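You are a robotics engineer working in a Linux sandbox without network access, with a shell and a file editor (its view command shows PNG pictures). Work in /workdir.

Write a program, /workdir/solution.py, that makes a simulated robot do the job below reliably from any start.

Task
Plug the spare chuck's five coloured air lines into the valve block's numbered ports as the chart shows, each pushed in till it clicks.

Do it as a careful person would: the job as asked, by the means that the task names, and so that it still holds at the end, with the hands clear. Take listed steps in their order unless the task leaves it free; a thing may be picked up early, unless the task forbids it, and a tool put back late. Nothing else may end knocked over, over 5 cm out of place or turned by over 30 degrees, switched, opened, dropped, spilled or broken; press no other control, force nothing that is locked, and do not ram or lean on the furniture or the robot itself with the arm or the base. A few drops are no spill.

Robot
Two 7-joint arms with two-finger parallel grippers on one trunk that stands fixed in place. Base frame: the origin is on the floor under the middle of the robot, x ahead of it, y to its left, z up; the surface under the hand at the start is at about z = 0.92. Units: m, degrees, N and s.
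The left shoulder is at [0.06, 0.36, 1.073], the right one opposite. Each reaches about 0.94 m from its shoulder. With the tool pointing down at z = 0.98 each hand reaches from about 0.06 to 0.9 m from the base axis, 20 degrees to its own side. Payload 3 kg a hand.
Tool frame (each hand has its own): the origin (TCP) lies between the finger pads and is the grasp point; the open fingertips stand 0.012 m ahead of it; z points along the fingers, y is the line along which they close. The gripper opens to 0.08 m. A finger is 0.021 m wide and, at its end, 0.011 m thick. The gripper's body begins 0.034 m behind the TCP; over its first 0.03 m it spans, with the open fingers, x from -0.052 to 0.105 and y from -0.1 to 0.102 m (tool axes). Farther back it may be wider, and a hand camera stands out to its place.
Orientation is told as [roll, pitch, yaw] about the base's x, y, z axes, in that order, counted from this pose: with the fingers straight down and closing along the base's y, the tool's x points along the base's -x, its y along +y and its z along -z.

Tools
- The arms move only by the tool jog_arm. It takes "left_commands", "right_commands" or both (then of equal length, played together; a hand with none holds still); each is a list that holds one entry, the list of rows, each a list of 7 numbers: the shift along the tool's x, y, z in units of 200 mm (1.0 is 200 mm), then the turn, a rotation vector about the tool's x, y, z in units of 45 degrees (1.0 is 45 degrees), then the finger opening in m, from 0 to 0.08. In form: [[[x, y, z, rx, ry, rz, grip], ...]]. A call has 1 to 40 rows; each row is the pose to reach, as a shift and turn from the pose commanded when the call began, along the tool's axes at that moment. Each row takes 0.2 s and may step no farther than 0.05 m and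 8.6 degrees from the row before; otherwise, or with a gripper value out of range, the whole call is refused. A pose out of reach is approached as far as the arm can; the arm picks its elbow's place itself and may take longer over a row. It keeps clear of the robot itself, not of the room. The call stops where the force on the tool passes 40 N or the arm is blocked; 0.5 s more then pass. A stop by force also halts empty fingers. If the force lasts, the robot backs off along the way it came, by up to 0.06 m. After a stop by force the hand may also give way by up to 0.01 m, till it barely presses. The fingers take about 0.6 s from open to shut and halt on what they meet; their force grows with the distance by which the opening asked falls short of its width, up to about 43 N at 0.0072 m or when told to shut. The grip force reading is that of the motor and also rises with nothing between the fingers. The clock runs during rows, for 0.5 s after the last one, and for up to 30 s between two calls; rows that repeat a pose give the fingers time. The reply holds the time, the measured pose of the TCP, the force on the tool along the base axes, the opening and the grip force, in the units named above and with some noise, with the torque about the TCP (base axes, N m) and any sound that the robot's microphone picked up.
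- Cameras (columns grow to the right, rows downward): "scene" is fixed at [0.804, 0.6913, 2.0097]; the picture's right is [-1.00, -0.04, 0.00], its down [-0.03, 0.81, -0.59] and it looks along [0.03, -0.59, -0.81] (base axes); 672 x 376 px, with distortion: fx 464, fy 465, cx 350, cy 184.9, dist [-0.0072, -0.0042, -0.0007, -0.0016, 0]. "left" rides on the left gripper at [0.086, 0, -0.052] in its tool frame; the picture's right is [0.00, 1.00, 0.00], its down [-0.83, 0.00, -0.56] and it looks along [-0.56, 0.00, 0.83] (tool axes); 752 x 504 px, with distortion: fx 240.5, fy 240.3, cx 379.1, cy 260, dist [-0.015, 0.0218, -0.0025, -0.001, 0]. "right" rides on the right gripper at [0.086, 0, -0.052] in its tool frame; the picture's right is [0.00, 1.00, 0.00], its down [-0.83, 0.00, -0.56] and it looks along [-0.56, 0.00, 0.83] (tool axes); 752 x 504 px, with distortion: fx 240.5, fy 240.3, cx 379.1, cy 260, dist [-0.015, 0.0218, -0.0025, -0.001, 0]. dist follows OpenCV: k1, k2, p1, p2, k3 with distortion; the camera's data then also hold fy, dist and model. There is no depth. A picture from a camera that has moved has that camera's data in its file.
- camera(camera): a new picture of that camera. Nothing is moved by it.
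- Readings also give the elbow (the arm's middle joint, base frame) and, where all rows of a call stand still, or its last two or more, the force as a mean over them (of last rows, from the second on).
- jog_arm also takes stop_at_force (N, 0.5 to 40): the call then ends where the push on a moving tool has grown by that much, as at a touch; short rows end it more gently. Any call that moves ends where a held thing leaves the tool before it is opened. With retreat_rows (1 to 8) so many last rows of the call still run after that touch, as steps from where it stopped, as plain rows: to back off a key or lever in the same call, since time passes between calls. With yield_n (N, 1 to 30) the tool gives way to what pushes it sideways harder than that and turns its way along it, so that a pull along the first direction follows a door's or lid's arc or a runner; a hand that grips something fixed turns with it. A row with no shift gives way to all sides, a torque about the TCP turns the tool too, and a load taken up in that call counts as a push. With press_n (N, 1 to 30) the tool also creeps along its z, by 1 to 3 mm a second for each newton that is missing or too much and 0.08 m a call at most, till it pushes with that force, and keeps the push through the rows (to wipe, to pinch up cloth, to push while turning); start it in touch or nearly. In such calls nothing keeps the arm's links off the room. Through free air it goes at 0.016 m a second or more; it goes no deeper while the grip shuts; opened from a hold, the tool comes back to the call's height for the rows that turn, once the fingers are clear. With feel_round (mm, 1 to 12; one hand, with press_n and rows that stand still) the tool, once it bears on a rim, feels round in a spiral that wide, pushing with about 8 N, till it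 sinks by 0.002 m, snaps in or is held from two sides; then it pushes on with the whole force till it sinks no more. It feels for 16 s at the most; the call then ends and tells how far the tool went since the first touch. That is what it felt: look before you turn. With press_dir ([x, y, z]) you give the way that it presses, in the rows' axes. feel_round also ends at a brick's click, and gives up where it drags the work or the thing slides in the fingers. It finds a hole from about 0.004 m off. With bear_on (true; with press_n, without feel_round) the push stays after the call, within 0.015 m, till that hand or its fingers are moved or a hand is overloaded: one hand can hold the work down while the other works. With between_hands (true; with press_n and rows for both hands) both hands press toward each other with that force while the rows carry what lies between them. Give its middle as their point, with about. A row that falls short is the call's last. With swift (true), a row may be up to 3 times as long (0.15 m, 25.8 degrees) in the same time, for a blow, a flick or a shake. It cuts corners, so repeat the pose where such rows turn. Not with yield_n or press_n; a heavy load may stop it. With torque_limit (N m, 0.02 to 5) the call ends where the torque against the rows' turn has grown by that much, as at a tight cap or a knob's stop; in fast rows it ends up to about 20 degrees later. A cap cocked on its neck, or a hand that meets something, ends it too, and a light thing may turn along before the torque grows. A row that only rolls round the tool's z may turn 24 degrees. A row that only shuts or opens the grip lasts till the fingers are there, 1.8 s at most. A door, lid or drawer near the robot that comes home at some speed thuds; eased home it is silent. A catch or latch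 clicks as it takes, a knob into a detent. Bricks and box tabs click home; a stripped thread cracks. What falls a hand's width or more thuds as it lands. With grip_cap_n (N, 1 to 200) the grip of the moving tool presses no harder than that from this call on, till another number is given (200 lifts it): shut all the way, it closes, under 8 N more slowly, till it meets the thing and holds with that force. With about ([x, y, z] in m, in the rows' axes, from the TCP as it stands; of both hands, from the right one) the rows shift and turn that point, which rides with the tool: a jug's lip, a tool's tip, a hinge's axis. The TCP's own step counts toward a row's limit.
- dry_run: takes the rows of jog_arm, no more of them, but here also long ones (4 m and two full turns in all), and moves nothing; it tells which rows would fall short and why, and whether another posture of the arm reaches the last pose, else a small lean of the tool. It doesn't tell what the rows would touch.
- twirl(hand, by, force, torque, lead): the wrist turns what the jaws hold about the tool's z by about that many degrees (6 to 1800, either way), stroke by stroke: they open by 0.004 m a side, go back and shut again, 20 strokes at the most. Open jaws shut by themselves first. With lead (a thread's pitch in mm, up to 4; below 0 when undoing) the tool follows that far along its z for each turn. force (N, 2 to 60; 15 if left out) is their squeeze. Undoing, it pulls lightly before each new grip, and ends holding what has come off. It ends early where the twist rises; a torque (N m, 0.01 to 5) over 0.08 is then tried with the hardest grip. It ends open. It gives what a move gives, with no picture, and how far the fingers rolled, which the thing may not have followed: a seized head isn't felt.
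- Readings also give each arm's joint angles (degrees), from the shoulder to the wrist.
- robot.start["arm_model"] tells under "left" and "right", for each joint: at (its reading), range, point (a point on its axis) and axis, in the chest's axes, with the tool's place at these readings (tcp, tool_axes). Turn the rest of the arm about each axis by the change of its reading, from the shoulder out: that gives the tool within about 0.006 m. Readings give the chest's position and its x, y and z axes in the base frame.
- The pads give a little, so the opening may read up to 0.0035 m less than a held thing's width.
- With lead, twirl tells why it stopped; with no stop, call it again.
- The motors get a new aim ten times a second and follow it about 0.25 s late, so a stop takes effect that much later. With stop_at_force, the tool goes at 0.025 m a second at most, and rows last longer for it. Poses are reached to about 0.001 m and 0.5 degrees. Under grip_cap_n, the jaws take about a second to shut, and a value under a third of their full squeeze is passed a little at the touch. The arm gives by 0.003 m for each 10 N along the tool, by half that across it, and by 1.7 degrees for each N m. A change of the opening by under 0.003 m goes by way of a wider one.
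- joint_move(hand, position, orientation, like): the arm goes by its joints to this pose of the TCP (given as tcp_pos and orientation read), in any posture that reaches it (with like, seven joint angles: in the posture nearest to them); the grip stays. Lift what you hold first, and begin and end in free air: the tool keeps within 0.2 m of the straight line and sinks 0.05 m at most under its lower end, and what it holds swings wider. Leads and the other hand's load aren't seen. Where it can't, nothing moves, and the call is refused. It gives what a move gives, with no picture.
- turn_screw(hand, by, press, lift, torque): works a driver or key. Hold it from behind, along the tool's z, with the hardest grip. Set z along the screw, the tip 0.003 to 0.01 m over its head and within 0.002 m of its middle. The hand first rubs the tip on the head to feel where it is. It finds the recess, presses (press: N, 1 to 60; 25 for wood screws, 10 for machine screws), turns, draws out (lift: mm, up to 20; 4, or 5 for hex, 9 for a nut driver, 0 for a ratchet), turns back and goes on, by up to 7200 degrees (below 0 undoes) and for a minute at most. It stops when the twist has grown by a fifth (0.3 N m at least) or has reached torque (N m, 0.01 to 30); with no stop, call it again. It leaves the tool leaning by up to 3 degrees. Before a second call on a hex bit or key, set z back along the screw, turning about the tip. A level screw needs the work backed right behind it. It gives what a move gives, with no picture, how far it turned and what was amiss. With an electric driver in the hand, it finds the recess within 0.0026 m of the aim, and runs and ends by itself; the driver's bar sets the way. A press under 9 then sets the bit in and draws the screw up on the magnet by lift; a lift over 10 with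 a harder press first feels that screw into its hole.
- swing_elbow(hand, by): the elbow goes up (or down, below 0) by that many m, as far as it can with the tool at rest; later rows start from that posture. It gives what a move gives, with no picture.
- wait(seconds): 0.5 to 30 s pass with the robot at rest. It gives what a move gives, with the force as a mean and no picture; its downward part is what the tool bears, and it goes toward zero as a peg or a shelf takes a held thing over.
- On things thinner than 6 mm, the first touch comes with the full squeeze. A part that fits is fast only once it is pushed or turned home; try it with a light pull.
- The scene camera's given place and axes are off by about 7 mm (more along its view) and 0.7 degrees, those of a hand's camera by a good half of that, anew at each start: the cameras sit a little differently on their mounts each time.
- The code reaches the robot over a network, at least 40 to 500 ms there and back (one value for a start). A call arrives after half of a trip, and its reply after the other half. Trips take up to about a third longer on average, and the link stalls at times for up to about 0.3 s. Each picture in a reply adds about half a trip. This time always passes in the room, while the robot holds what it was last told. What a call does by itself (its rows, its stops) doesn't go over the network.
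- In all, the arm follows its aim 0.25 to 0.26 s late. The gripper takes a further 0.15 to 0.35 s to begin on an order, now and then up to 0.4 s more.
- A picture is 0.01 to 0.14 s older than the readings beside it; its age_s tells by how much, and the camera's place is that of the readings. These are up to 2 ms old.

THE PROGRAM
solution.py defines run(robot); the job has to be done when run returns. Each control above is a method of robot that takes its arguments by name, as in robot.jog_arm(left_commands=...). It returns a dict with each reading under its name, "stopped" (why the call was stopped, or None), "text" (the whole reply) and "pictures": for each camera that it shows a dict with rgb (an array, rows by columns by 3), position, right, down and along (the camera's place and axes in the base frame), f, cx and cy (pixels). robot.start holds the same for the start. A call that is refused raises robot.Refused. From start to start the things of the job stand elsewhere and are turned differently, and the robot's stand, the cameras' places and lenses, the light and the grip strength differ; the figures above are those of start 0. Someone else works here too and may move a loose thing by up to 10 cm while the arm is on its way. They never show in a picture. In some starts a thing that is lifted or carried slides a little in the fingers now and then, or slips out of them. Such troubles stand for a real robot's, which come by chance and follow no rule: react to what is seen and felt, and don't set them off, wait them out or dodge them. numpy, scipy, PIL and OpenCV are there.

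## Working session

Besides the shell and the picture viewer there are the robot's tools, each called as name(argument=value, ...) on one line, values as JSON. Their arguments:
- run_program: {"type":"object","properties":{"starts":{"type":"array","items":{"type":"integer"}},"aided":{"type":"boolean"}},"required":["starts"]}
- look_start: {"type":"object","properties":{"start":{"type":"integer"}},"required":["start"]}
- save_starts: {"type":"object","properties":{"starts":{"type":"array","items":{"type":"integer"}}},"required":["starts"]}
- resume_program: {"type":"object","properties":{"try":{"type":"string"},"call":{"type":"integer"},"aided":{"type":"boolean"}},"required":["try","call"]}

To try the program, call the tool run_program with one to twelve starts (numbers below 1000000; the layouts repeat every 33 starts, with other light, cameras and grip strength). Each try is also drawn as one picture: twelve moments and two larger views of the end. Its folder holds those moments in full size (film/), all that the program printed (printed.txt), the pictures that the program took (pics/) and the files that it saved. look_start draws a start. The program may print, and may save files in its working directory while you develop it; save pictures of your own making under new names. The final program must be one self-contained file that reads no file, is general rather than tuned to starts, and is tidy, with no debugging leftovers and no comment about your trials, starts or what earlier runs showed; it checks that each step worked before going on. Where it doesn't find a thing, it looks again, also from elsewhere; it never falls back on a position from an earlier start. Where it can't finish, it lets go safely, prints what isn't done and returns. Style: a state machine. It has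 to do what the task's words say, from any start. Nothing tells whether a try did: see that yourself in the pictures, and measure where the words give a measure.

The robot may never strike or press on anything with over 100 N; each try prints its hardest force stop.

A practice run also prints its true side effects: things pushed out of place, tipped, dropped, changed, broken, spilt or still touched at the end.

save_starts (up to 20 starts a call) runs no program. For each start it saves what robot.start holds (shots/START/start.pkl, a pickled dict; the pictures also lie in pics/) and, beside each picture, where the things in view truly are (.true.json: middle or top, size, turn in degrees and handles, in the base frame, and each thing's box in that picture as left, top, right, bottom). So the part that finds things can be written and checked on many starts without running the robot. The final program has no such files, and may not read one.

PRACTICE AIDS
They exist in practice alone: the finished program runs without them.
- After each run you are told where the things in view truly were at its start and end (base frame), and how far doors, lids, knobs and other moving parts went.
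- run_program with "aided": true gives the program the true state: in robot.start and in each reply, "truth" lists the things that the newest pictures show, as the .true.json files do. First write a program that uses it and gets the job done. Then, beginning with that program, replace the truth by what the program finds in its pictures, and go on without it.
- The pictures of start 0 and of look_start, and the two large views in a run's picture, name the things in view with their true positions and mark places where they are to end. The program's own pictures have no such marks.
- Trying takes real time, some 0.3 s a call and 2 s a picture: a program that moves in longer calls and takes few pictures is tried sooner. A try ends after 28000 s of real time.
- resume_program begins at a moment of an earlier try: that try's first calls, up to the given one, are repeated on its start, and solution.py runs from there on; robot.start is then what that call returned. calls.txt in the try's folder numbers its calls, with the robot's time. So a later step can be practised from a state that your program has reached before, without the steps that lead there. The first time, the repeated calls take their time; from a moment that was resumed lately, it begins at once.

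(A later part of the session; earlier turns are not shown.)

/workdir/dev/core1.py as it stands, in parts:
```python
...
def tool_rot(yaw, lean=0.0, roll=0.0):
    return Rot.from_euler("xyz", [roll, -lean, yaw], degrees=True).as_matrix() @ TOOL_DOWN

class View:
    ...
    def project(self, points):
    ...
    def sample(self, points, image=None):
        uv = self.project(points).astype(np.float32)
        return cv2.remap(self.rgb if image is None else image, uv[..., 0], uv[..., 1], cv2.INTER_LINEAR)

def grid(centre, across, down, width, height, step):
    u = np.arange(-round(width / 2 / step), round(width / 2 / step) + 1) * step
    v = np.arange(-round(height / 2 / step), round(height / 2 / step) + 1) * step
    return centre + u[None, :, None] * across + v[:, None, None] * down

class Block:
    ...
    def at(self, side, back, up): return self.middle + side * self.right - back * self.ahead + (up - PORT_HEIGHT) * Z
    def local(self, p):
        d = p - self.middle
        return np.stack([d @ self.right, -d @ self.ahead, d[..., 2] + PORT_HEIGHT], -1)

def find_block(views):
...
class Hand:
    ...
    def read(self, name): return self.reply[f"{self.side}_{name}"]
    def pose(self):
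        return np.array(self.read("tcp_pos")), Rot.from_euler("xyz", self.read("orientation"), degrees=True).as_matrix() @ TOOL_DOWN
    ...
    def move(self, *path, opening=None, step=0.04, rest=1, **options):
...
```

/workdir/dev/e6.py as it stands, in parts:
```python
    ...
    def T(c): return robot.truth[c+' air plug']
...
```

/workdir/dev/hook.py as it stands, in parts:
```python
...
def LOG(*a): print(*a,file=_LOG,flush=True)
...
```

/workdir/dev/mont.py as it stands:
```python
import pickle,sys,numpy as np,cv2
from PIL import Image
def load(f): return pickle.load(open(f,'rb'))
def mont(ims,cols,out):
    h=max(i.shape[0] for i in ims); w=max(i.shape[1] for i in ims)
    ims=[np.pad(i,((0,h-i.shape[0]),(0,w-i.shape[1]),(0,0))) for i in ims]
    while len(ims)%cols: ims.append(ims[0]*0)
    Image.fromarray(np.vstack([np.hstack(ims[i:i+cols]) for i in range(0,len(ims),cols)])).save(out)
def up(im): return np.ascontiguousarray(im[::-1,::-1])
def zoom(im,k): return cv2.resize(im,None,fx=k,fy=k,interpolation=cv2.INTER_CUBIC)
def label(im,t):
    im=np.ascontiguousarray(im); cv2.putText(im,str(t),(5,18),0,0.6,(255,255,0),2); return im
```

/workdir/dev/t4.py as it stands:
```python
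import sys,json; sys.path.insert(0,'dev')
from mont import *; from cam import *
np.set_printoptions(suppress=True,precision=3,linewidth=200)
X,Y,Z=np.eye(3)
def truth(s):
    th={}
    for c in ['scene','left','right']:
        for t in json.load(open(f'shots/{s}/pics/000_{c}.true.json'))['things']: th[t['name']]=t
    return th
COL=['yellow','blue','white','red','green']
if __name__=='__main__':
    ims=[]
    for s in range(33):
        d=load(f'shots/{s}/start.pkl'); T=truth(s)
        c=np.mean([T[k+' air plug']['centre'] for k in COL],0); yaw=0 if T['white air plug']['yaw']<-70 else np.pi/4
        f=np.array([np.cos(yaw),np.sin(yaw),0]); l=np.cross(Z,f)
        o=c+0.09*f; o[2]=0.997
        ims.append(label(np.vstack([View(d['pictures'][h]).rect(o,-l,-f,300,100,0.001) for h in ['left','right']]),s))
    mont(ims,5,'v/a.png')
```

```bash
cd /workdir; dev/lg runs/009_start12 170 | grep -vE "HAND (lift|carry|down)" | head -60 | tail -48; echo; dev/lg runs/009_start25 170 | grep -E "SURVEY|JOB|HAND (grasp|pre)|STOP"; grep -E "^#6[1-4] " runs/009_start0/log.txt | cut -c1-300
```

```text
SURVEY [('yellow', 0.01, 46, 7, -7, 90), ('blue', 1.16, 40, 7, 0, 90), ('white', 2.06, 42, 7, 2, 90), ('green', 5.21, 66, 7, -3, 90)]
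JOB white None
   DESCENT True [ 1.1  0.1 -0.7]
   HAND grasp white [-7.2  0.4  7.4] 0 90 [0.92, 0.934] gap 0.0148
   HAND pre white [-7.2  0.2  7.6] 1 90 [0.949, 0.964] gap 0.0148
#66 t84.7 jog_ r [0.7561, -0.0557, 0.9634] [0.3, -11.5, 45.3] F [-16.8, -12.9, 1.4] T [-0.09, 0.06, 0.0] gap 0.0148 35.2 j4 81.2 ['heard: snap'] {'stop_at_force': 24}
   HAND push white [-6.8 -0.2  7.4] 0 90 [0.949, 0.963] gap 0.0148
RESULT white True
SURVEY [('yellow', 0.01, 46, 7, -7, 90), ('blue', 1.16, 40, 7, 1, 90), ('green', 5.21, 66, 7, -3, 90)]
JOB yellow -1.15
   DESCENT True [-0.7 -1.   1.6]
   HAND grasp yellow [-4.9 -0.2  9.6] -1 90 [0.92, 0.934] gap 0.015
SURVEY [('yellow', -1.17, 63, 7, 15, 88), ('blue', 1.14, 41, 7, -9, 90), ('green', 5.21, 66, 7, -3, 90)]
JOB blue None
   DESCENT True [-0.4 -1.6  0.3]
   HAND grasp blue [-5.5  0.2  8.2] 0 90 [0.92, 0.934] gap 0.0144
   HAND pre blue [-5.2 -0.5  8.1] 0 90 [0.949, 0.963] gap 0.0144
#98 t126.5 jog_ r [0.6768, 0.0263, 0.9641] [-0.2, -11.9, 45.4] F [-8.2, -8.6, 2.2] T [-0.07, 0.06, 0.01] gap 0.0144 35.5 j4 92.6 ['heard: snap'] {'stop_at_force': 24}
   HAND push blue [-4.9  0.3  8.1] 0 90 [0.949, 0.963] gap 0.0144
RESULT blue True
SURVEY [('yellow', -0.87, 45, 8, 7, 85), ('green', 5.21, 66, 7, -3, 90)]
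JOB yellow None
#108 t139.0 jog_ r [0.6276, 0.0239, 0.9444] [-0.9, -12.6, 53.1] F [-1.8, -0.3, 3.6] T [-0.04, -0.14, -0.03] gap 0.0221 0.0 j4 105.3 ['STOP 5 
   DESCENT True [ 0.3 -1.1  4.5]
SURVEY [('yellow', -0.85, 44, 8, 7, 86), ('green', 5.21, 66, 7, -3, 90)]
JOB yellow None
#117 t149.9 jog_ r [0.6292, 0.024, 0.9453] [-0.5, -12.6, 53.1] F [-2.3, -0.5, 4.4] T [-0.03, -0.14, -0.05] gap 0.022 0.1 j4 104.7 ['STOP 5 
   DESCENT True [-0.1 -2.   4.5]
SURVEY [('yellow', -0.85, 44, 8, 7, 86), ('green', 5.21, 66, 7, -3, 90)]
JOB yellow None
#126 t161.3 jog_ r [0.6276, 0.0239, 0.9443] [-0.5, -12.4, 53.0] F [-0.9, -0.8, 3.2] T [-0.06, -0.14, -0.06] gap 0.0224 0.1 j4 105.0 ['STOP 5 
   DESCENT True [-0.1 -1.   4. ]
SURVEY [('yellow', -0.85, 44, 8, 7, 86), ('green', 5.21, 66, 7, -3, 90)]
JOB yellow None
#135 t172.7 jog_ r [0.6294, 0.023, 0.9456] [-0.5, -12.2, 53.1] F [-2.0, -1.0, 3.9] T [-0.04, -0.1, -0.06] gap 0.0222 0.1 j4 104.5 ['STOP 5 
   DESCENT True [ 0.9 -1.3  4.9]
SURVEY [('yellow', -0.85, 44, 8, 7, 86), ('green', 5.21, 66, 7, -3, 90)]
JOB yellow None
#144 t183.8 jog_ r [0.6296, 0.0226, 0.9461] [-0.6, -12.5, 53.3] F [-1.6, -0.5, 3.4] T [-0.04, -0.14, -0.03] gap 0.0224 0.0 j4 104.8 ['STOP 5 
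   DESCENT True [-0.1 -0.9  4.4]
SURVEY [('yellow', -0.85, 44, 8, 7, 86), ('green', 5.21, 66, 7, -3, 90)]
JOB yellow None
#153 t194.8 jog_ r [0.6293, 0.0229, 0.9458] [-0.6, -12.3, 53.0] F [-0.7, -0.6, 3.6] T [-0.02, -0.09, -0.05] gap 0.0216 0.1 j4 104.7 ['STOP 5 
   DESCENT True [ 0.  -0.7  4.2]
SURVEY [('yellow', -0.85, 44, 8, 7, 86), ('green', 5.21, 66, 7, -3, 90)]
JOB yellow None
#162 t206.0 jog_ r [0.6286, 0.0241, 0.944] [-0.8, -12.4, 52.8] F [-1.4, -1.9, 4.1] T [-0.06, -0.12, -0.07] gap 0.0224 0.1 j4 104.9 ['STOP 5 
   DESCENT True [-0.5 -0.6  4.1]

SURVEY [('yellow', -0.74, 42, 7, 7, 90), ('blue', 0.73, 53, 7, -3, 90), ('white', 1.82, 69, 7, 5, 90), ('red', 3.11, 55, 7, 6, 90), ('green', 4.82, 70, 7, -5, 90)]
JOB green 5.2
   HAND grasp green [-7.2  0.   9.1] 0 90 [0.92, 0.934] gap 0.0146
SURVEY [('yellow', -0.74, 42, 7, 7, 90), ('blue', 0.73, 53, 7, -3, 90), ('white', 1.82, 69, 7, 5, 90), ('red', 3.11, 55, 7, 6, 90), ('green', 5.23, 65, 7, -6, 90)]
JOB red None
   HAND grasp red [-6.9 -0.2  8.7] 1 90 [0.92, 0.934] gap 0.0146
   HAND pre red [-7.6 -0.2  9. ] 1 90 [0.948, 0.963] gap 0.0146
#46 t62.0 jog_ r [0.7475, 0.0943, 0.9645] [0.3, -13.4, 45.0] F [-6.1, -2.9, 1.3] T [0.04, -0.04, -0.05] gap 0.0146 44.1 j4 56.4 ['heard: snap', 'STOP 8 
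SURVEY [('yellow', -0.74, 42, 7, 7, 90), ('blue', 0.73, 53, 7, -3, 90), ('white', 1.82, 69, 7, 5, 90), ('green', 5.23, 65, 7, -7, 90)]
JOB white None
   HAND grasp white [-4.5 -0.   7. ] -1 90 [0.92, 0.934] gap 0.0145
   HAND pre white [-4.1  0.3  7.4] 0 90 [0.95, 0.964] gap 0.0145
#66 t89.1 jog_ r [0.7224, 0.123, 0.9629] [-0.3, -11.3, 45.4] F [-4.0, -2.3, 0.7] T [0.07, -0.03, -0.01] gap 0.0145 44.0 j4 55.3 ['heard: snap', 'STOP 8 
SURVEY [('yellow', -0.74, 42, 7, 9, 90), ('blue', 0.74, 52, 7, 5, 90), ('green', 5.23, 65, 7, -7, 90)]
JOB green None
   HAND grasp green [-5.8  0.1  7.7] 0 91 [0.92, 0.935] gap 0.0145
   HAND pre green [-5.  -0.1  7.4] 0 91 [0.949, 0.964] gap 0.0145
#83 t113.4 jog_ r [0.6946, 0.1489, 0.9632] [0.0, -11.3, 45.1] F [-3.6, -2.7, 0.0] T [-0.02, -0.01, 0.02] gap 0.0145 44.4 j4 59.1 ['heard: snap', 'STOP 8 
SURVEY [('yellow', -0.74, 42, 7, 9, 90), ('blue', 0.74, 52, 7, 5, 90)]
JOB yellow -1.15
   HAND grasp yellow [-5.  -0.2  7.9] -1 90 [0.92, 0.934] gap 0.0147
SURVEY [('yellow', -1.12, 63, 7, 13, 88), ('blue', 0.76, 52, 7, -2, 90)]
JOB blue None
   HAND grasp blue [-6.2  0.   6.9] -1 90 [0.92, 0.934] gap 0.0143
   HAND pre blue [-5.9  0.3  6.8] 0 91 [0.95, 0.964] gap 0.0143
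#117 t160.1 jog_ r [0.6403, 0.2024, 0.963] [0.0, -11.4, 45.1] F [-0.5, -1.1, -0.7] T [-0.02, -0.01, 0.02] gap 0.0143 44.5 j4 62.3 ['heard: snap', 'STOP 8 
SURVEY [('yellow', -1.04, 54, 8, 10, 84)]
JOB yellow None
   HAND grasp yellow [-6.5  0.4  7.5] 0 84 [0.919, 0.937] gap 0.0146
   HAND pre yellow [-6.3  0.   7.3] 0 85 [0.946, 0.965] gap 0.0146
#134 t183.6 jog_ r [0.6668, 0.1749, 0.9652] [-0.1, -11.9, 45.2] F [-1.0, -1.6, -1.2] T [0.13, -0.15, -0.03] gap 0.0146 44.0 j4 62.7 ['heard: snap', 'STOP 8 
SURVEY []
#61 t73.0 jog_ r [0.7739, -0.082, 0.9355] [0.0, -12.2, 44.9] F [-1.8, -0.8, 4.2] T [0.09, -0.05, 0.01] gap 0.0144 42.9 j4 80.7  {'stop_at_force': 8}
#62 camera right
#63 t74.4 jog_ r [0.7738, -0.0824, 0.9339] [0.0, -12.1, 44.9] F [1.2, 0.2, 0.2] T [-0.02, 0.02, -0.03] gap 0.0285 0.1 j4 80.8 ['stopped in row 1 (right hand): the force on the tool passed its limit at 40 N (the readings are from after the'] 
#64 t76.1 jog_ r [0.7739, -0.0823, 0.9893] [0.1, -12.0, 44.9] F [0.0, 0.1, 0.6] T [0.0, 0.01, 0.01] gap 0.0221 0.0 j4 78.3  
```

```bash
cd /workdir; cat > dev/top.py <<'E'
import sys,json,glob; sys.path.insert(0,'dev')
from mont import *; from core1 import *
def pics(run,cam='right'):
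    """call number -> pic dict, with record"""
    rec=[r for r in load(run+'/rec.pkl') if r['cam']==cam]
    fs=sorted(glob.glob(f'{run}/pics/*_{cam}.png'),key=lambda f:int(f.split('/')[-1].split('_')[0]))[1:]
    out={}
    for r,f in zip(rec,fs):
        out[r['n']]=(f,r)
    return out
def getpic(f):
    p=json.load(open(f[:-4]+'.json')); p['rgb']=np.array(Image.open(f).convert('RGB')); return p
def surveys(run):
    L=open(run+'/log.txt').read().split('\n'); out=[]; n=None
    for l in L:
        if l.startswith('#') and 'camera' in l: n=int(l.split()[0][1:])
        if l.startswith('SURVEY'): out.append(n)
    return out
if __name__=='__main__':
    run=sys.argv[1]; P=pics(run); ns=[int(a) for a in sys.argv[2:]] or surveys(run)[:9]
    ims=[label(up(getpic(P[n][0])['rgb'])[140:,100:640].copy(),n) for n in ns]
    mont(ims,3,'v/a.png')
E
python dev/top.py runs/009_start12; grep -E "^#(9[0-9]|10[0-5]) " runs/009_start0/log.txt | cut -c1-200; grep cal runs/009_start0/log.txt
```

```text
#90 camera right
#91 t108.0 jog_ r [0.6947, 0.0119, 0.9349] [-0.2, -12.3, 51.2] F [-0.1, -0.2, 0.6] T [0.03, 0.02, 0.0] gap 0.0223 0.0 j4 91.0  {'stop_at_force': 8}
#92 t109.0 jog_ r [0.6947, 0.0119, 0.9348] [-0.2, -12.3, 51.2] F [-0.7, -0.2, 0.0] T [-0.01, -0.02, -0.04] gap 0.0144 43.1 j4 91.0  
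#93 camera right
#94 t110.8 jog_ r [0.6948, 0.0124, 0.9898] [-0.2, -12.3, 51.2] F [-0.2, -0.5, -0.3] T [0.01, 0.0, 0.01] gap 0.0127 43.4 j4 88.9  
#95 t112.3 jog_ r [0.741, -0.0007, 0.9889] [-0.2, -12.4, 45.0] F [-1.2, -0.1, -0.1] T [0.02, 0.02, -0.03] gap 0.0127 42.4 j4 78.0  
#96 t114.2 jog_ r [0.7408, -0.002, 0.961] [-0.1, -12.4, 45.0] F [-1.1, -0.2, -0.1] T [0.0, 0.01, 0.0] gap 0.0127 43.4 j4 79.6  {'stop_at_force': 10}
#97 t115.2 jog_ r [0.7398, 0.0004, 0.9648] [0.2, -12.0, 44.9] F [-1.0, 0.3, -0.6] T [0.0, 0.02, 0.02] gap 0.0127 43.1 j4 78.8  
#98 t116.2 jog_ r [0.7415, -0.0005, 0.9638] [-0.2, -11.7, 45.0] F [-0.6, 0.2, 0.0] T [0.01, -0.01, -0.01] gap 0.0127 42.7 j4 78.2  
#99 t117.2 jog_ r [0.7415, 0.0006, 0.9648] [0.2, -12.0, 44.9] F [-0.4, 0.1, -0.7] T [0.01, -0.02, 0.01] gap 0.0127 43.1 j4 78.3  
#100 camera right
#101 t118.4 jog_ r [0.7403, 0.0, 0.9668] [0.2, -12.0, 44.9] F [0.0, 0.1, -0.1] T [0.01, 0.01, 0.0] gap 0.0127 43.3 j4 78.5  
#102 t120.1 jog_ r [0.7478, 0.0055, 0.9683] [0.2, -12.0, 44.9] F [-3.3, -3.1, 0.8] T [-0.02, 0.02, 0.01] gap 0.0127 43.2 j4 75.0 ['stopped in row 6 (right hand): the force on the tool changed by as mu
#103 t121.4 jog_ r [0.748, 0.0056, 0.9678] [-0.2, -11.5, 44.9] F [-6.1, -5.2, 1.9] T [-0.01, 0.0, -0.04] gap 0.0127 43.1 j4 74.5 ['stopped in row 3 (right hand): the force on the tool changed by as mu
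#104 t122.6 jog_ r [0.7462, 0.0034, 0.9675] [0.2, -11.9, 44.8] F [-0.7, 0.8, 0.1] T [0.05, 0.01, -0.01] gap 0.0127 42.6 j4 75.8  
#105 t123.8 jog_ r [0.7462, 0.0034, 0.9676] [0.2, -11.9, 44.8] F [0.2, -0.6, 0.3] T [0.02, 0.04, 0.01] gap 0.0214 0.0 j4 75.9  
cal 3 [0.7411 0.0538 0.9558] 44.86 [ 1.2951  0.5512 -0.7625  1.6235  4.2153  1.0041] [0.1473 0.1467 0.1841 2.6516] 0.16
```

View /workdir/v/a.png

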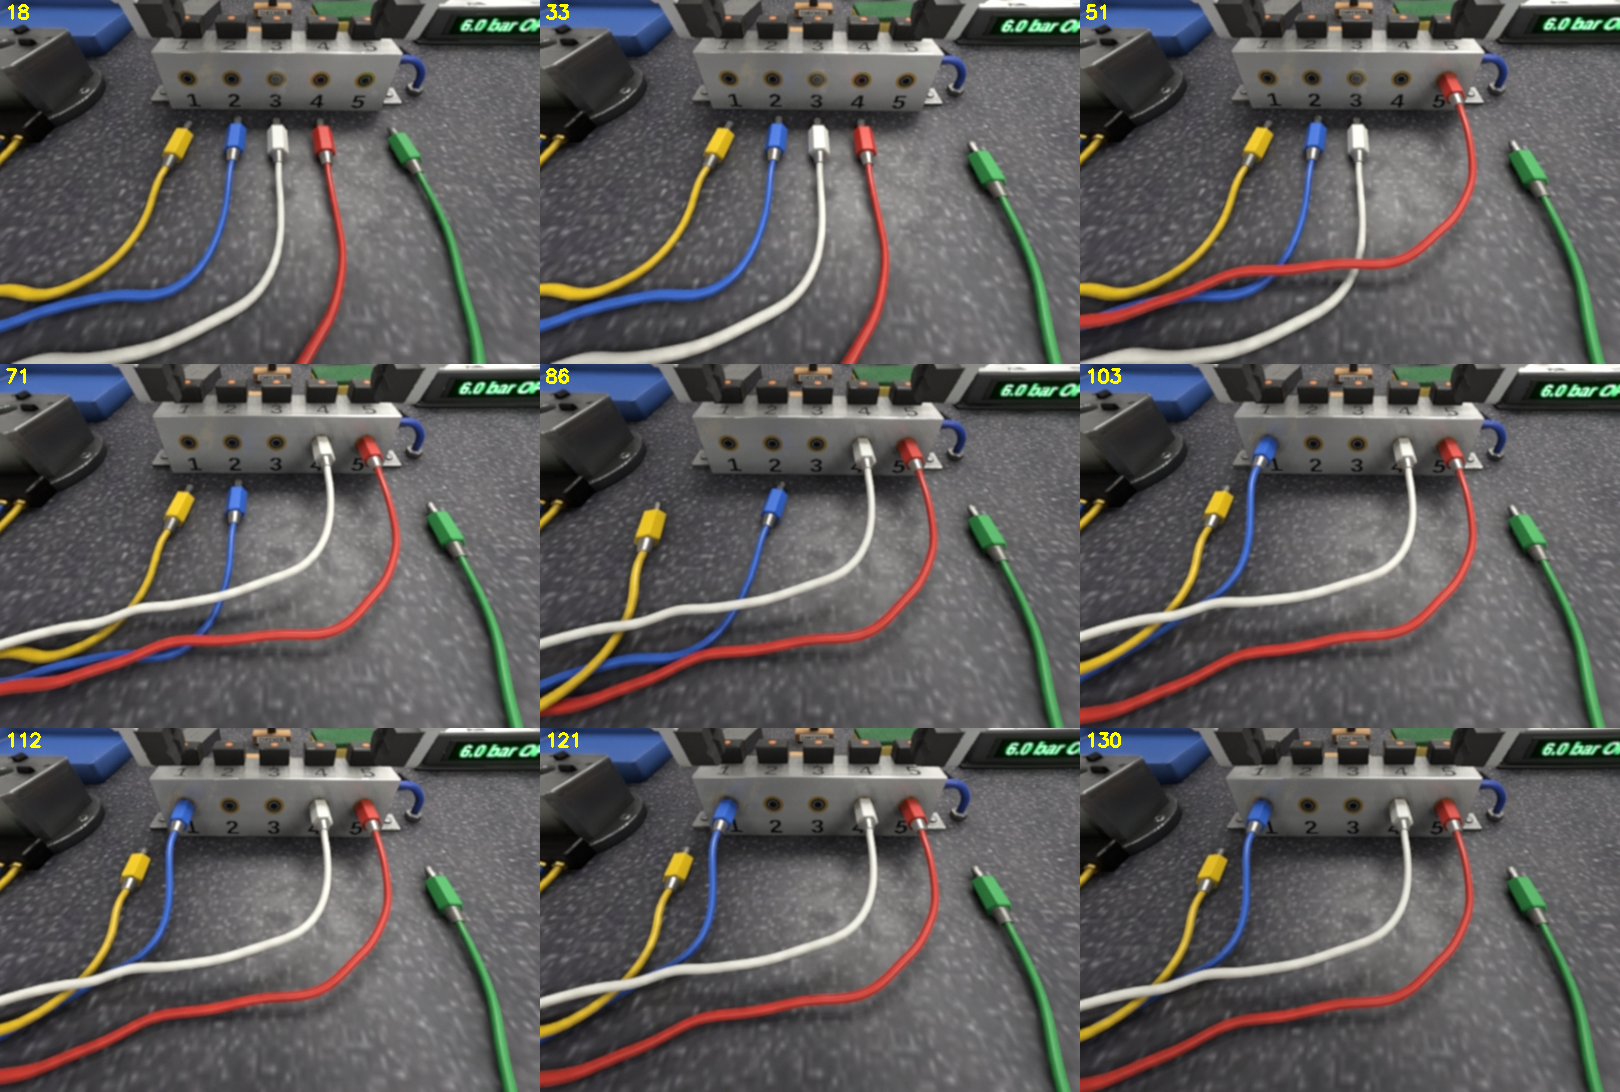

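```bash
cd /workdir; python dev/top.py runs/009_start25
```

```text
(no output)
```

View /workdir/v/a.png

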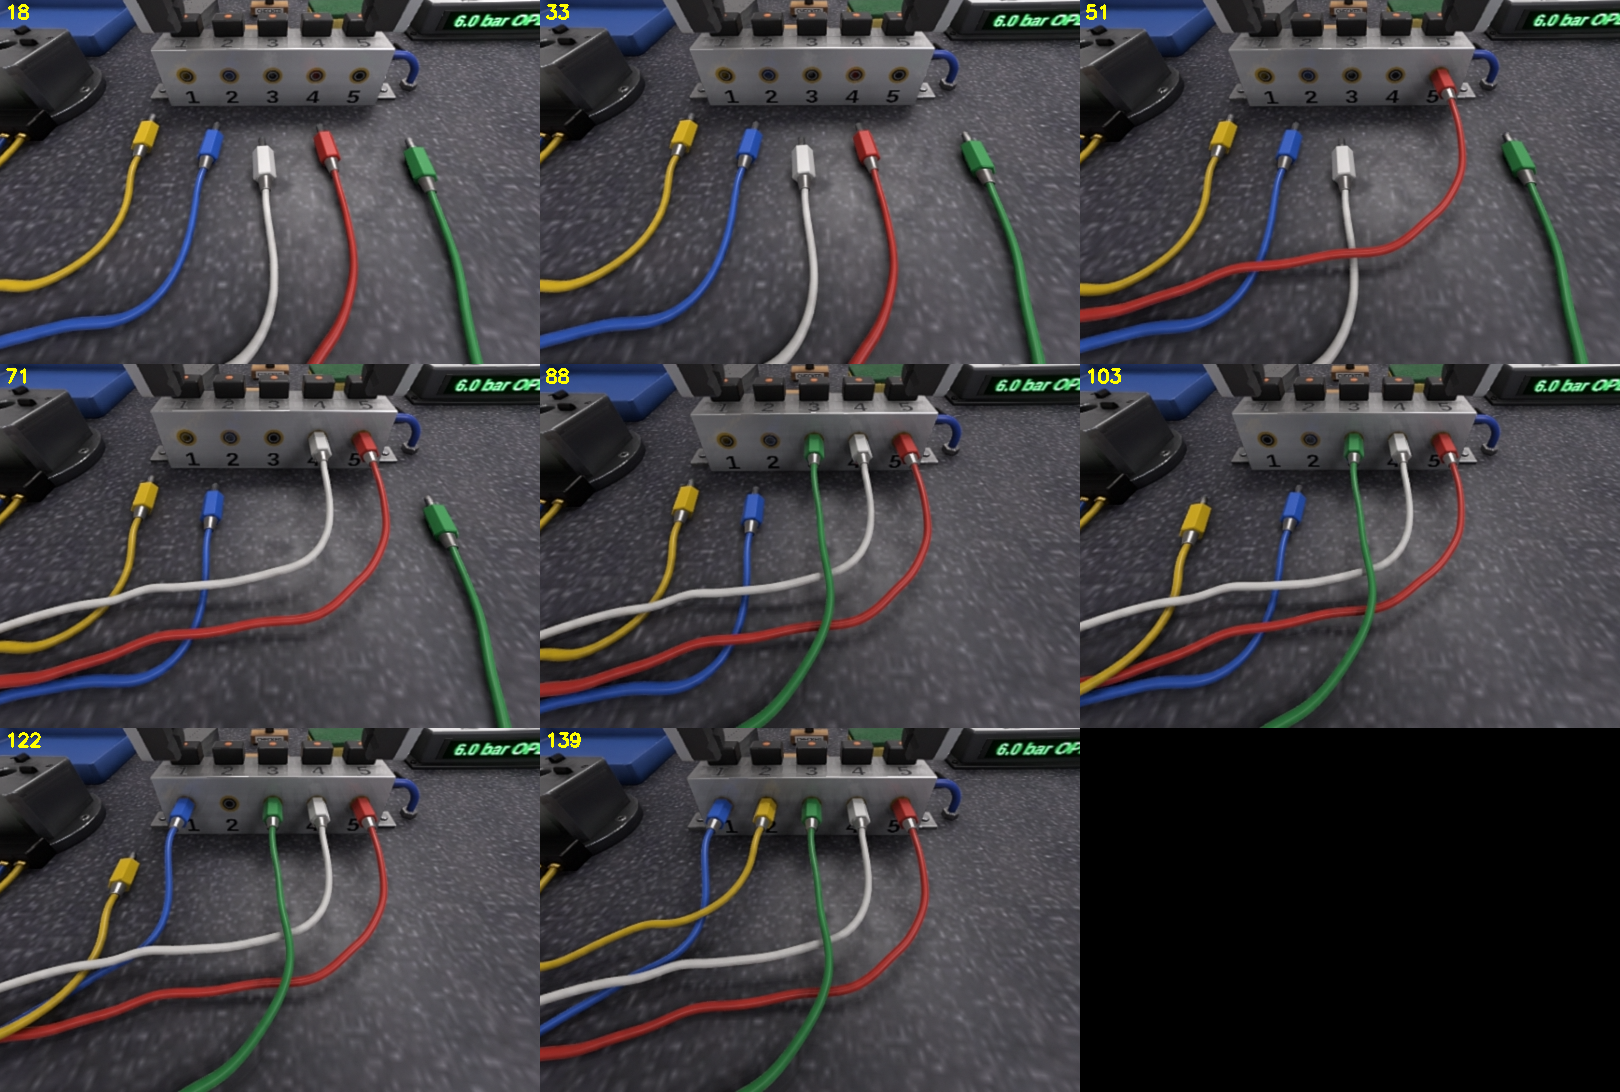

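```bash
cd /workdir; cat > dev/e7.py <<'E'

def run(robot):
    a=Hand(robot,'right'); b=Hand(robot,'left')
    block=find_block([View(robot.start['pictures'][h]) for h in ('left','right')])
    b.move((np.array([0.38,0.42,1.3]),tool_rot(0)))
    R=tool_rot(block.yaw,7)
    def err():
        p,R=a.aim; q,Q=a.pose(); return np.round((block.local(q)-block.local(p))*1000,1)
    a.move((block.at(0,0.075,0.25),R))
    for side in (-0.076,0,0.076):
      for mode in ({},{'stop_at_force':10}):
        p=block.at(side,0.045,0.13)
        a.move((p+0.026*Z-0.04*block.right,R)); a.move((p+0.026*Z,R),step=0.015); e=[err()]
        a.move((p,R),step=0.015,**mode); e.append(err())
        a.move(rest=4); e.append(err())
        for d in (4,8,12,16,24):
            a.move((p+d*0.001*block.ahead,R),step=0.004,**mode); e.append(err())
        LOG('NOTE',side,bool(mode),*e)
E
cat dev/core1.py dev/e7.py dev/hook.py > solution.py
```

```text
(no output)
```

run_program(starts=[0,31], aided=true)

```text
start 0: the program ran to its end; ended at 74 s after 56 calls; force stops 0; side effects: none; picture: runs/010_start0/film.png
truly, at the start (base frame, m): yellow air line middle [0.556, 0.082, 0.923]; yellow air plug middle [0.647, 0.082, 0.927], turned -45.0 degrees; blue air line middle [0.552, 0.062, 0.923]; blue air plug middle [0.664, 0.051, 0.927], turned -43.0 degrees; white air line middle [0.558, 0.042, 0.923]; white air plug middle [0.699, 0.016, 0.927], turned -39.0 degrees; red air line middle [0.56, 0.028, 0.923]; red air plug middle [0.73, -0.007, 0.927], turned -44.0 degrees; green air line middle [0.557, 0.007, 0.923]; green air plug middle [0.747, -0.046, 0.927], turned -44.0 degrees; port chart middle [0.391, 0.232, 0.987], turned -45.0 degrees; finished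 parts tray middle [0.629, 0.417, 0.935], turned -45.0 degrees; finished workpiece middle [0.792, 0.283, 0.933], turned 35.0 degrees; nail brush middle [0.792, 0.141, 0.937], turned -45.0 degrees; hex key middle [0.898, 0.035, 0.922], turned -35.0 degrees
truly, at the end (base frame, m): yellow air line middle [0.556, 0.082, 0.923]; yellow air plug middle [0.647, 0.082, 0.927], turned -45.0 degrees; blue air line middle [0.552, 0.062, 0.923]; blue air plug middle [0.664, 0.051, 0.927], turned -43.0 degrees; white air line middle [0.558, 0.042, 0.923]; white air plug middle [0.699, 0.016, 0.927], turned -39.0 degrees; red air line middle [0.56, 0.028, 0.923]; red air plug middle [0.73, -0.007, 0.927], turned -44.0 degrees; green air line middle [0.557, 0.007, 0.923]; green air plug middle [0.747, -0.046, 0.927], turned -44.0 degrees; hex key middle [0.898, 0.035, 0.922], turned -35.0 degrees; nail brush middle [0.792, 0.141, 0.937], turned -45.0 degrees; sponge middle [0.948, 0.113, 0.936]; air supply valve middle [1.058, 0.011, 0.982], turned to 90.0 degrees (shut 0.0, open 90.0); rubber stamp middle [0.905, 0.226, 0.959], turned -45.0 degrees; finished workpiece middle [0.792, 0.283, 0.933], turned 35.0 degrees
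truly, parts that move: air supply valve turns from 0 (shut) to 90 (open) degrees: 90 at the start, 90 to 90 on the way, 90 at the end

start 31: the program ran to its end; ended at 75 s after 56 calls; force stops 0; side effects: none; picture: runs/010_start31/film.png
truly, at the start (base frame, m): yellow air line middle [0.349, -0.277, 0.923]; yellow air plug middle [0.415, -0.329, 0.927], turned -96.0 degrees; blue air line middle [0.341, -0.301, 0.923]; blue air plug middle [0.418, -0.403, 0.927], turned -92.0 degrees; white air line middle [0.327, -0.315, 0.923]; white air plug middle [0.412, -0.439, 0.927], turned -92.0 degrees; red air line middle [0.318, -0.327, 0.923]; red air plug middle [0.416, -0.478, 0.927], turned -90.0 degrees; green air line middle [0.293, -0.34, 0.923]; green air plug middle [0.38, -0.519, 0.927], turned -92.0 degrees; port chart middle [0.409, -0.048, 0.987], turned -71.0 degrees; finished parts tray middle [0.64, -0.1, 0.935], turned -90.0 degrees; nail brush middle [0.56, -0.41, 0.937], turned -90.0 degrees; hex key middle [0.56, -0.56, 0.922], turned -80.0 degrees
truly, at the end (base frame, m): yellow air line middle [0.349, -0.277, 0.923]; yellow air plug middle [0.415, -0.329, 0.927], turned -96.0 degrees; blue air line middle [0.341, -0.301, 0.923]; blue air plug middle [0.418, -0.403, 0.927], turned -92.0 degrees; white air line middle [0.327, -0.315, 0.923]; white air plug middle [0.412, -0.439, 0.927], turned -92.0 degrees; red air line middle [0.318, -0.327, 0.923]; red air plug middle [0.416, -0.478, 0.927], turned -90.0 degrees; green air line middle [0.293, -0.34, 0.923]; green air plug middle [0.38, -0.519, 0.927], turned -92.0 degrees; hex key middle [0.56, -0.56, 0.922], turned -80.0 degrees; nail brush middle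 [0.56, -0.41, 0.937], turned -90.0 degrees; sponge middle [0.65, -0.54, 0.936]; rubber stamp middle [0.7, -0.43, 0.959], turned -90.0 degrees; air supply valve middle [0.656, -0.691, 0.982], turned to 90.0 degrees (shut 0.0, open 90.0); finished workpiece middle [0.66, -0.31, 0.933], turned -10.0 degrees
truly, parts that move: air supply valve turns from 0 (shut) to 90 (open) degrees: 90 at the start, 90 to 90 on the way, 90 at the end
```

```bash
cd /workdir; grep -h NOTE runs/010_start*/log.txt
```

```text
NOTE -0.076 False [ 0.8  2.1 -1.8] [-1.  -0.6 -1.9] [-0.8 -0.6 -1.7] [-0.8 -1.  -0.6] [-0.3 -0.3 -0.7] [-1.6 -0.8 -0.8] [-0.7 -0.2 -0.1] [-1.7  0.1  0.2]
NOTE -0.076 True [ 0.6 -0.2  0. ] [1.2 0.  0.7] [ 1.2 -0.   0.7] [0.2 0.5 0.1] [ 0.7  0.7 -0.2] [ 0.4 -0.3  0.6] [ 0.5 -0.  -0.4] [ 0.6  1.  -0.2]
NOTE 0 False [ 0.5 -0.5  0. ] [-1.  -0.7  1.3] [-1.1 -0.6  1.4] [-1.1  0.5 -0.2] [-1.  -0.  -0.7] [-0.3 -0.3 -0.8] [ 0.4  0.4 -0.3] [-0.2  0.6 -1.3]
NOTE 0 True [ 0.4  0.2 -0.1] [-0.9  0.4 -0.9] [-0.9  0.3 -0.7] [-0.6  0.7 -0.6] [-1.  -0.3 -0.9] [-1.3 -0.1 -0.2] [-0.7 -0.2 -1.3] [ 0.6 -0.  -0.3]
NOTE 0.076 False [-0.3  2.5 -2.6] [ 0.2  1.7 -2.2] [ 0.2  1.7 -2.1] [ 0.4  0.5 -0.5] [ 0.   1.1 -1.3] [ 0.7  0.6 -0.8] [-0.2  0.1  0.2] [-0.6  0.4 -0.3]
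NOTE 0.076 True [-0.2 -0.2 -0.6] [ 0.2 -0.2  0.8] [ 0.1 -0.1  0.9] [ 0.   1.  -0.5] [-0.2  0.6 -1.3] [-0.1  0.9 -1.1] [ 0.1  0.5 -0.8] [-0.2  0.4 -0.1]
NOTE -0.076 False [ 0.2 -0.1 -0.3] [-0.1  0.6  0.5] [0.  0.5 0.6] [ 0.2 -0.2 -0.1] [ 0.1  0.1 -0.2] [-0.5  0.1 -0.2] [ 0.  -0.1  0.1] [ 0.3  0.1 -0.2]
NOTE -0.076 True [ 0.1  0.4 -0.1] [-0.7 -0.   0.4] [-0.7 -0.   0.5] [-0.3 -0.  -0.1] [-0.4  0.3  0.4] [ 0.1  0.4 -0.2] [-0.8 -0.1 -0.1] [ 0.  -0.2  0. ]
NOTE 0 False [-0.3 -0.  -0.2] [-0.3 -0.3 -0.4] [-0.3 -0.2 -0.4] [ 0.2 -0.1 -0.6] [ 0.  -0.3  0. ] [ 0.1 -0.1 -0.1] [-0.6 -0.2 -0.2] [-0.4 -0.4 -0.2]
NOTE 0 True [ 0.1 -0.  -0.2] [ 0.2 -0.4  0.5] [ 0.2 -0.3  0.5] [0.3 0.4 0.2] [-0.5  0.3  0. ] [ 0.1  0.1 -0.3] [ 0.   0.1 -0.2] [ 0.3 -0.   0. ]
NOTE 0.076 False [ 0.6 -0.4 -0.6] [-0.1 -0.8 -0.1] [-0.1 -0.8  0. ] [-0.2 -0.8 -0.2] [-0.2 -0.6 -0.1] [-0.1 -0.1  0.1] [-0.5 -0.4 -0.2] [ 0.2 -0.2 -0.1]
NOTE 0.076 True [ 0.2 -0.  -0.2] [ 0.1  0.1 -0.5] [ 0.1  0.2 -0.5] [-0.1 -0.1 -0.5] [ 0.   0.2 -0.4] [ 0.  -0.2  0. ] [ 0.  -0.2 -0.1] [ 0.3 -0.1  0. ]
```

```bash
cd /workdir; cat > dev/t8.py <<'E'
import sys; sys.path.insert(0,'dev')
from t4 import *
from core1 import *
ims=[];C=[]
for s in range(33):
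    d=load(f'shots/{s}/start.pkl'); T=truth(s)
    V=[View(d['pictures'][h]) for h in ('left','right')]
    b=find_block(V)
    C.append(b.local(np.array(T['yellow air line']['corners'][0]))*1000)
    c=b.at(-0.03,0.05,0.007)
    v=min(V,key=lambda v:np.linalg.norm(v.project(c)-[376,200]))
    ims.append(label(v.sample(grid(c,b.right,-b.ahead,0.39,0.22,0.0015)).clip(0,255).astype(np.uint8),s))
C=np.array(C); print(C.min(0),C.max(0),C.std(0))
mont(ims,6,'v/a.png')
E
python dev/t8.py
```

```text
[-212.878   37.664    8.   ] [-191.697   54.681    8.   ] [5.45  3.948 0.   ]
```

View /workdir/v/a.png

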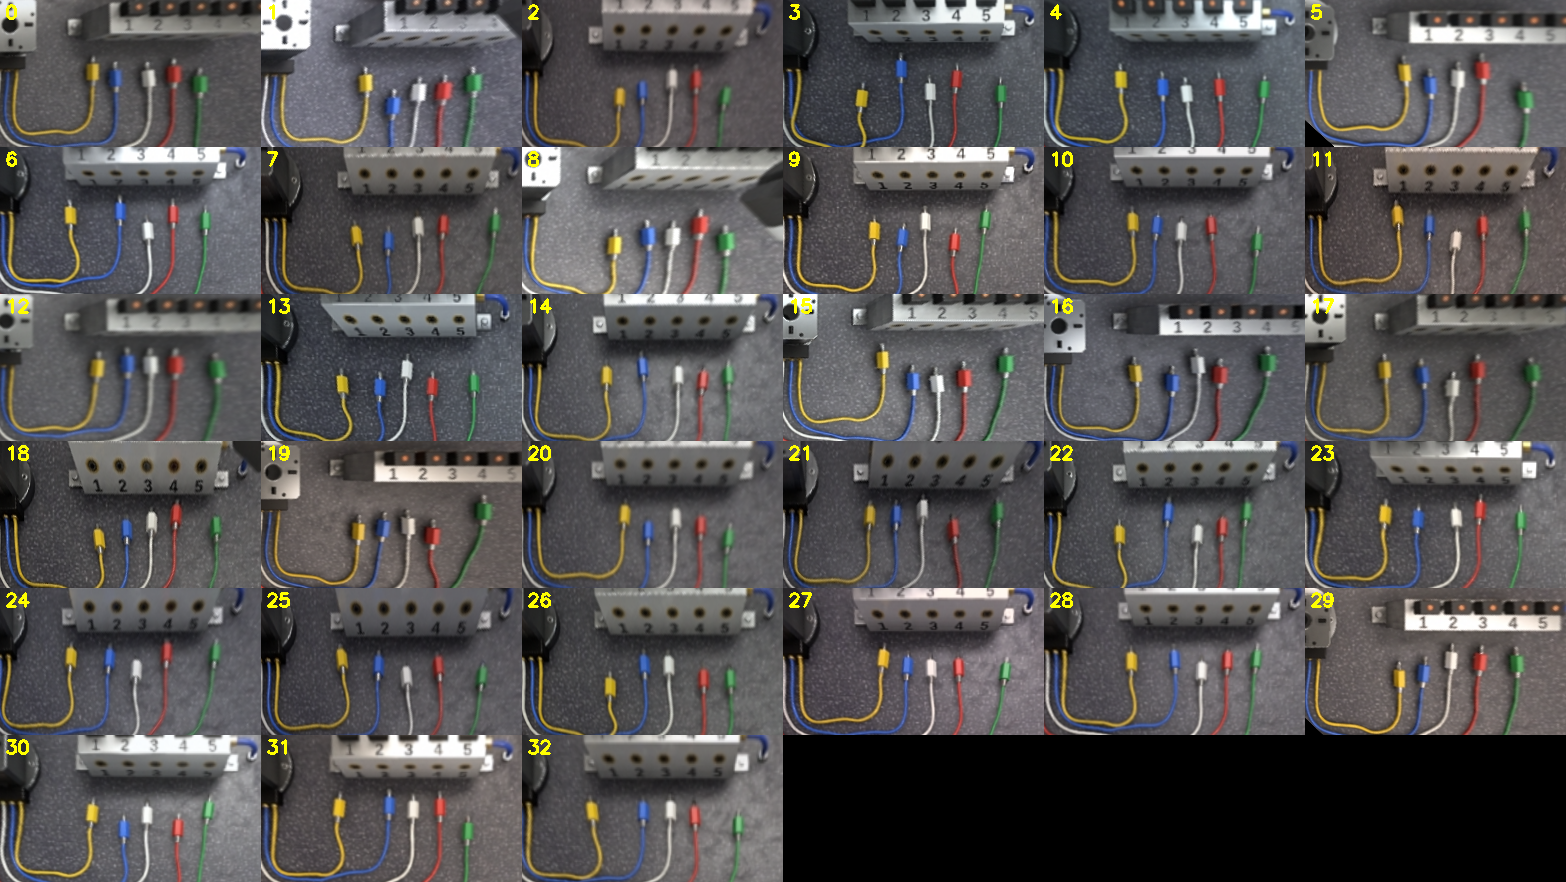

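```bash
cd /workdir; cat > dev/t9.py <<'E'
import sys; sys.path.insert(0,'dev')
from top import *
def tags(run):
    out=[]; n=None; job=None
    for l in open(run+'/log.txt'):
        w=l.split()
        if l.startswith('#') and 'camera' in l: n=int(w[0][1:]); last=n; fresh=True
        elif l.startswith('#'): fresh=False
        if w and w[0]=='HAND' and fresh: out.append((n,w[1],w[2]))
    return out
def tr(rec,c):
    for t in rec['truth']:
        if t['name']==c+' air plug': return t
if __name__=='__main__':
  ims=[]
  for run,sel in [('runs/009_start25',None),('runs/009_start0',None)]:
    P=pics(run); mid,yaw,mount=load(run+'/cal.pkl')
    for n,tag,c in tags(run):
        if tag=='down' or (tag=='grasp' and c not in('white',)): continue
        for m in ([n-3,n] if tag=='grasp' else [n]):
            if m not in P: continue
            f,rec=P[m]; v=View(getpic(f),mount); u=v.project(tr(rec,c)['centre']).round().astype(int)
            ims.append(label(zoom(up(getpic(f)['rgb'][u[1]-50:u[1]+40,u[0]-45:u[0]+45]),4),f'{m} {tag}'))
  mont(ims[:12],4,'v/a.png')
E
python dev/t9.py
```

```text
(no output)
```

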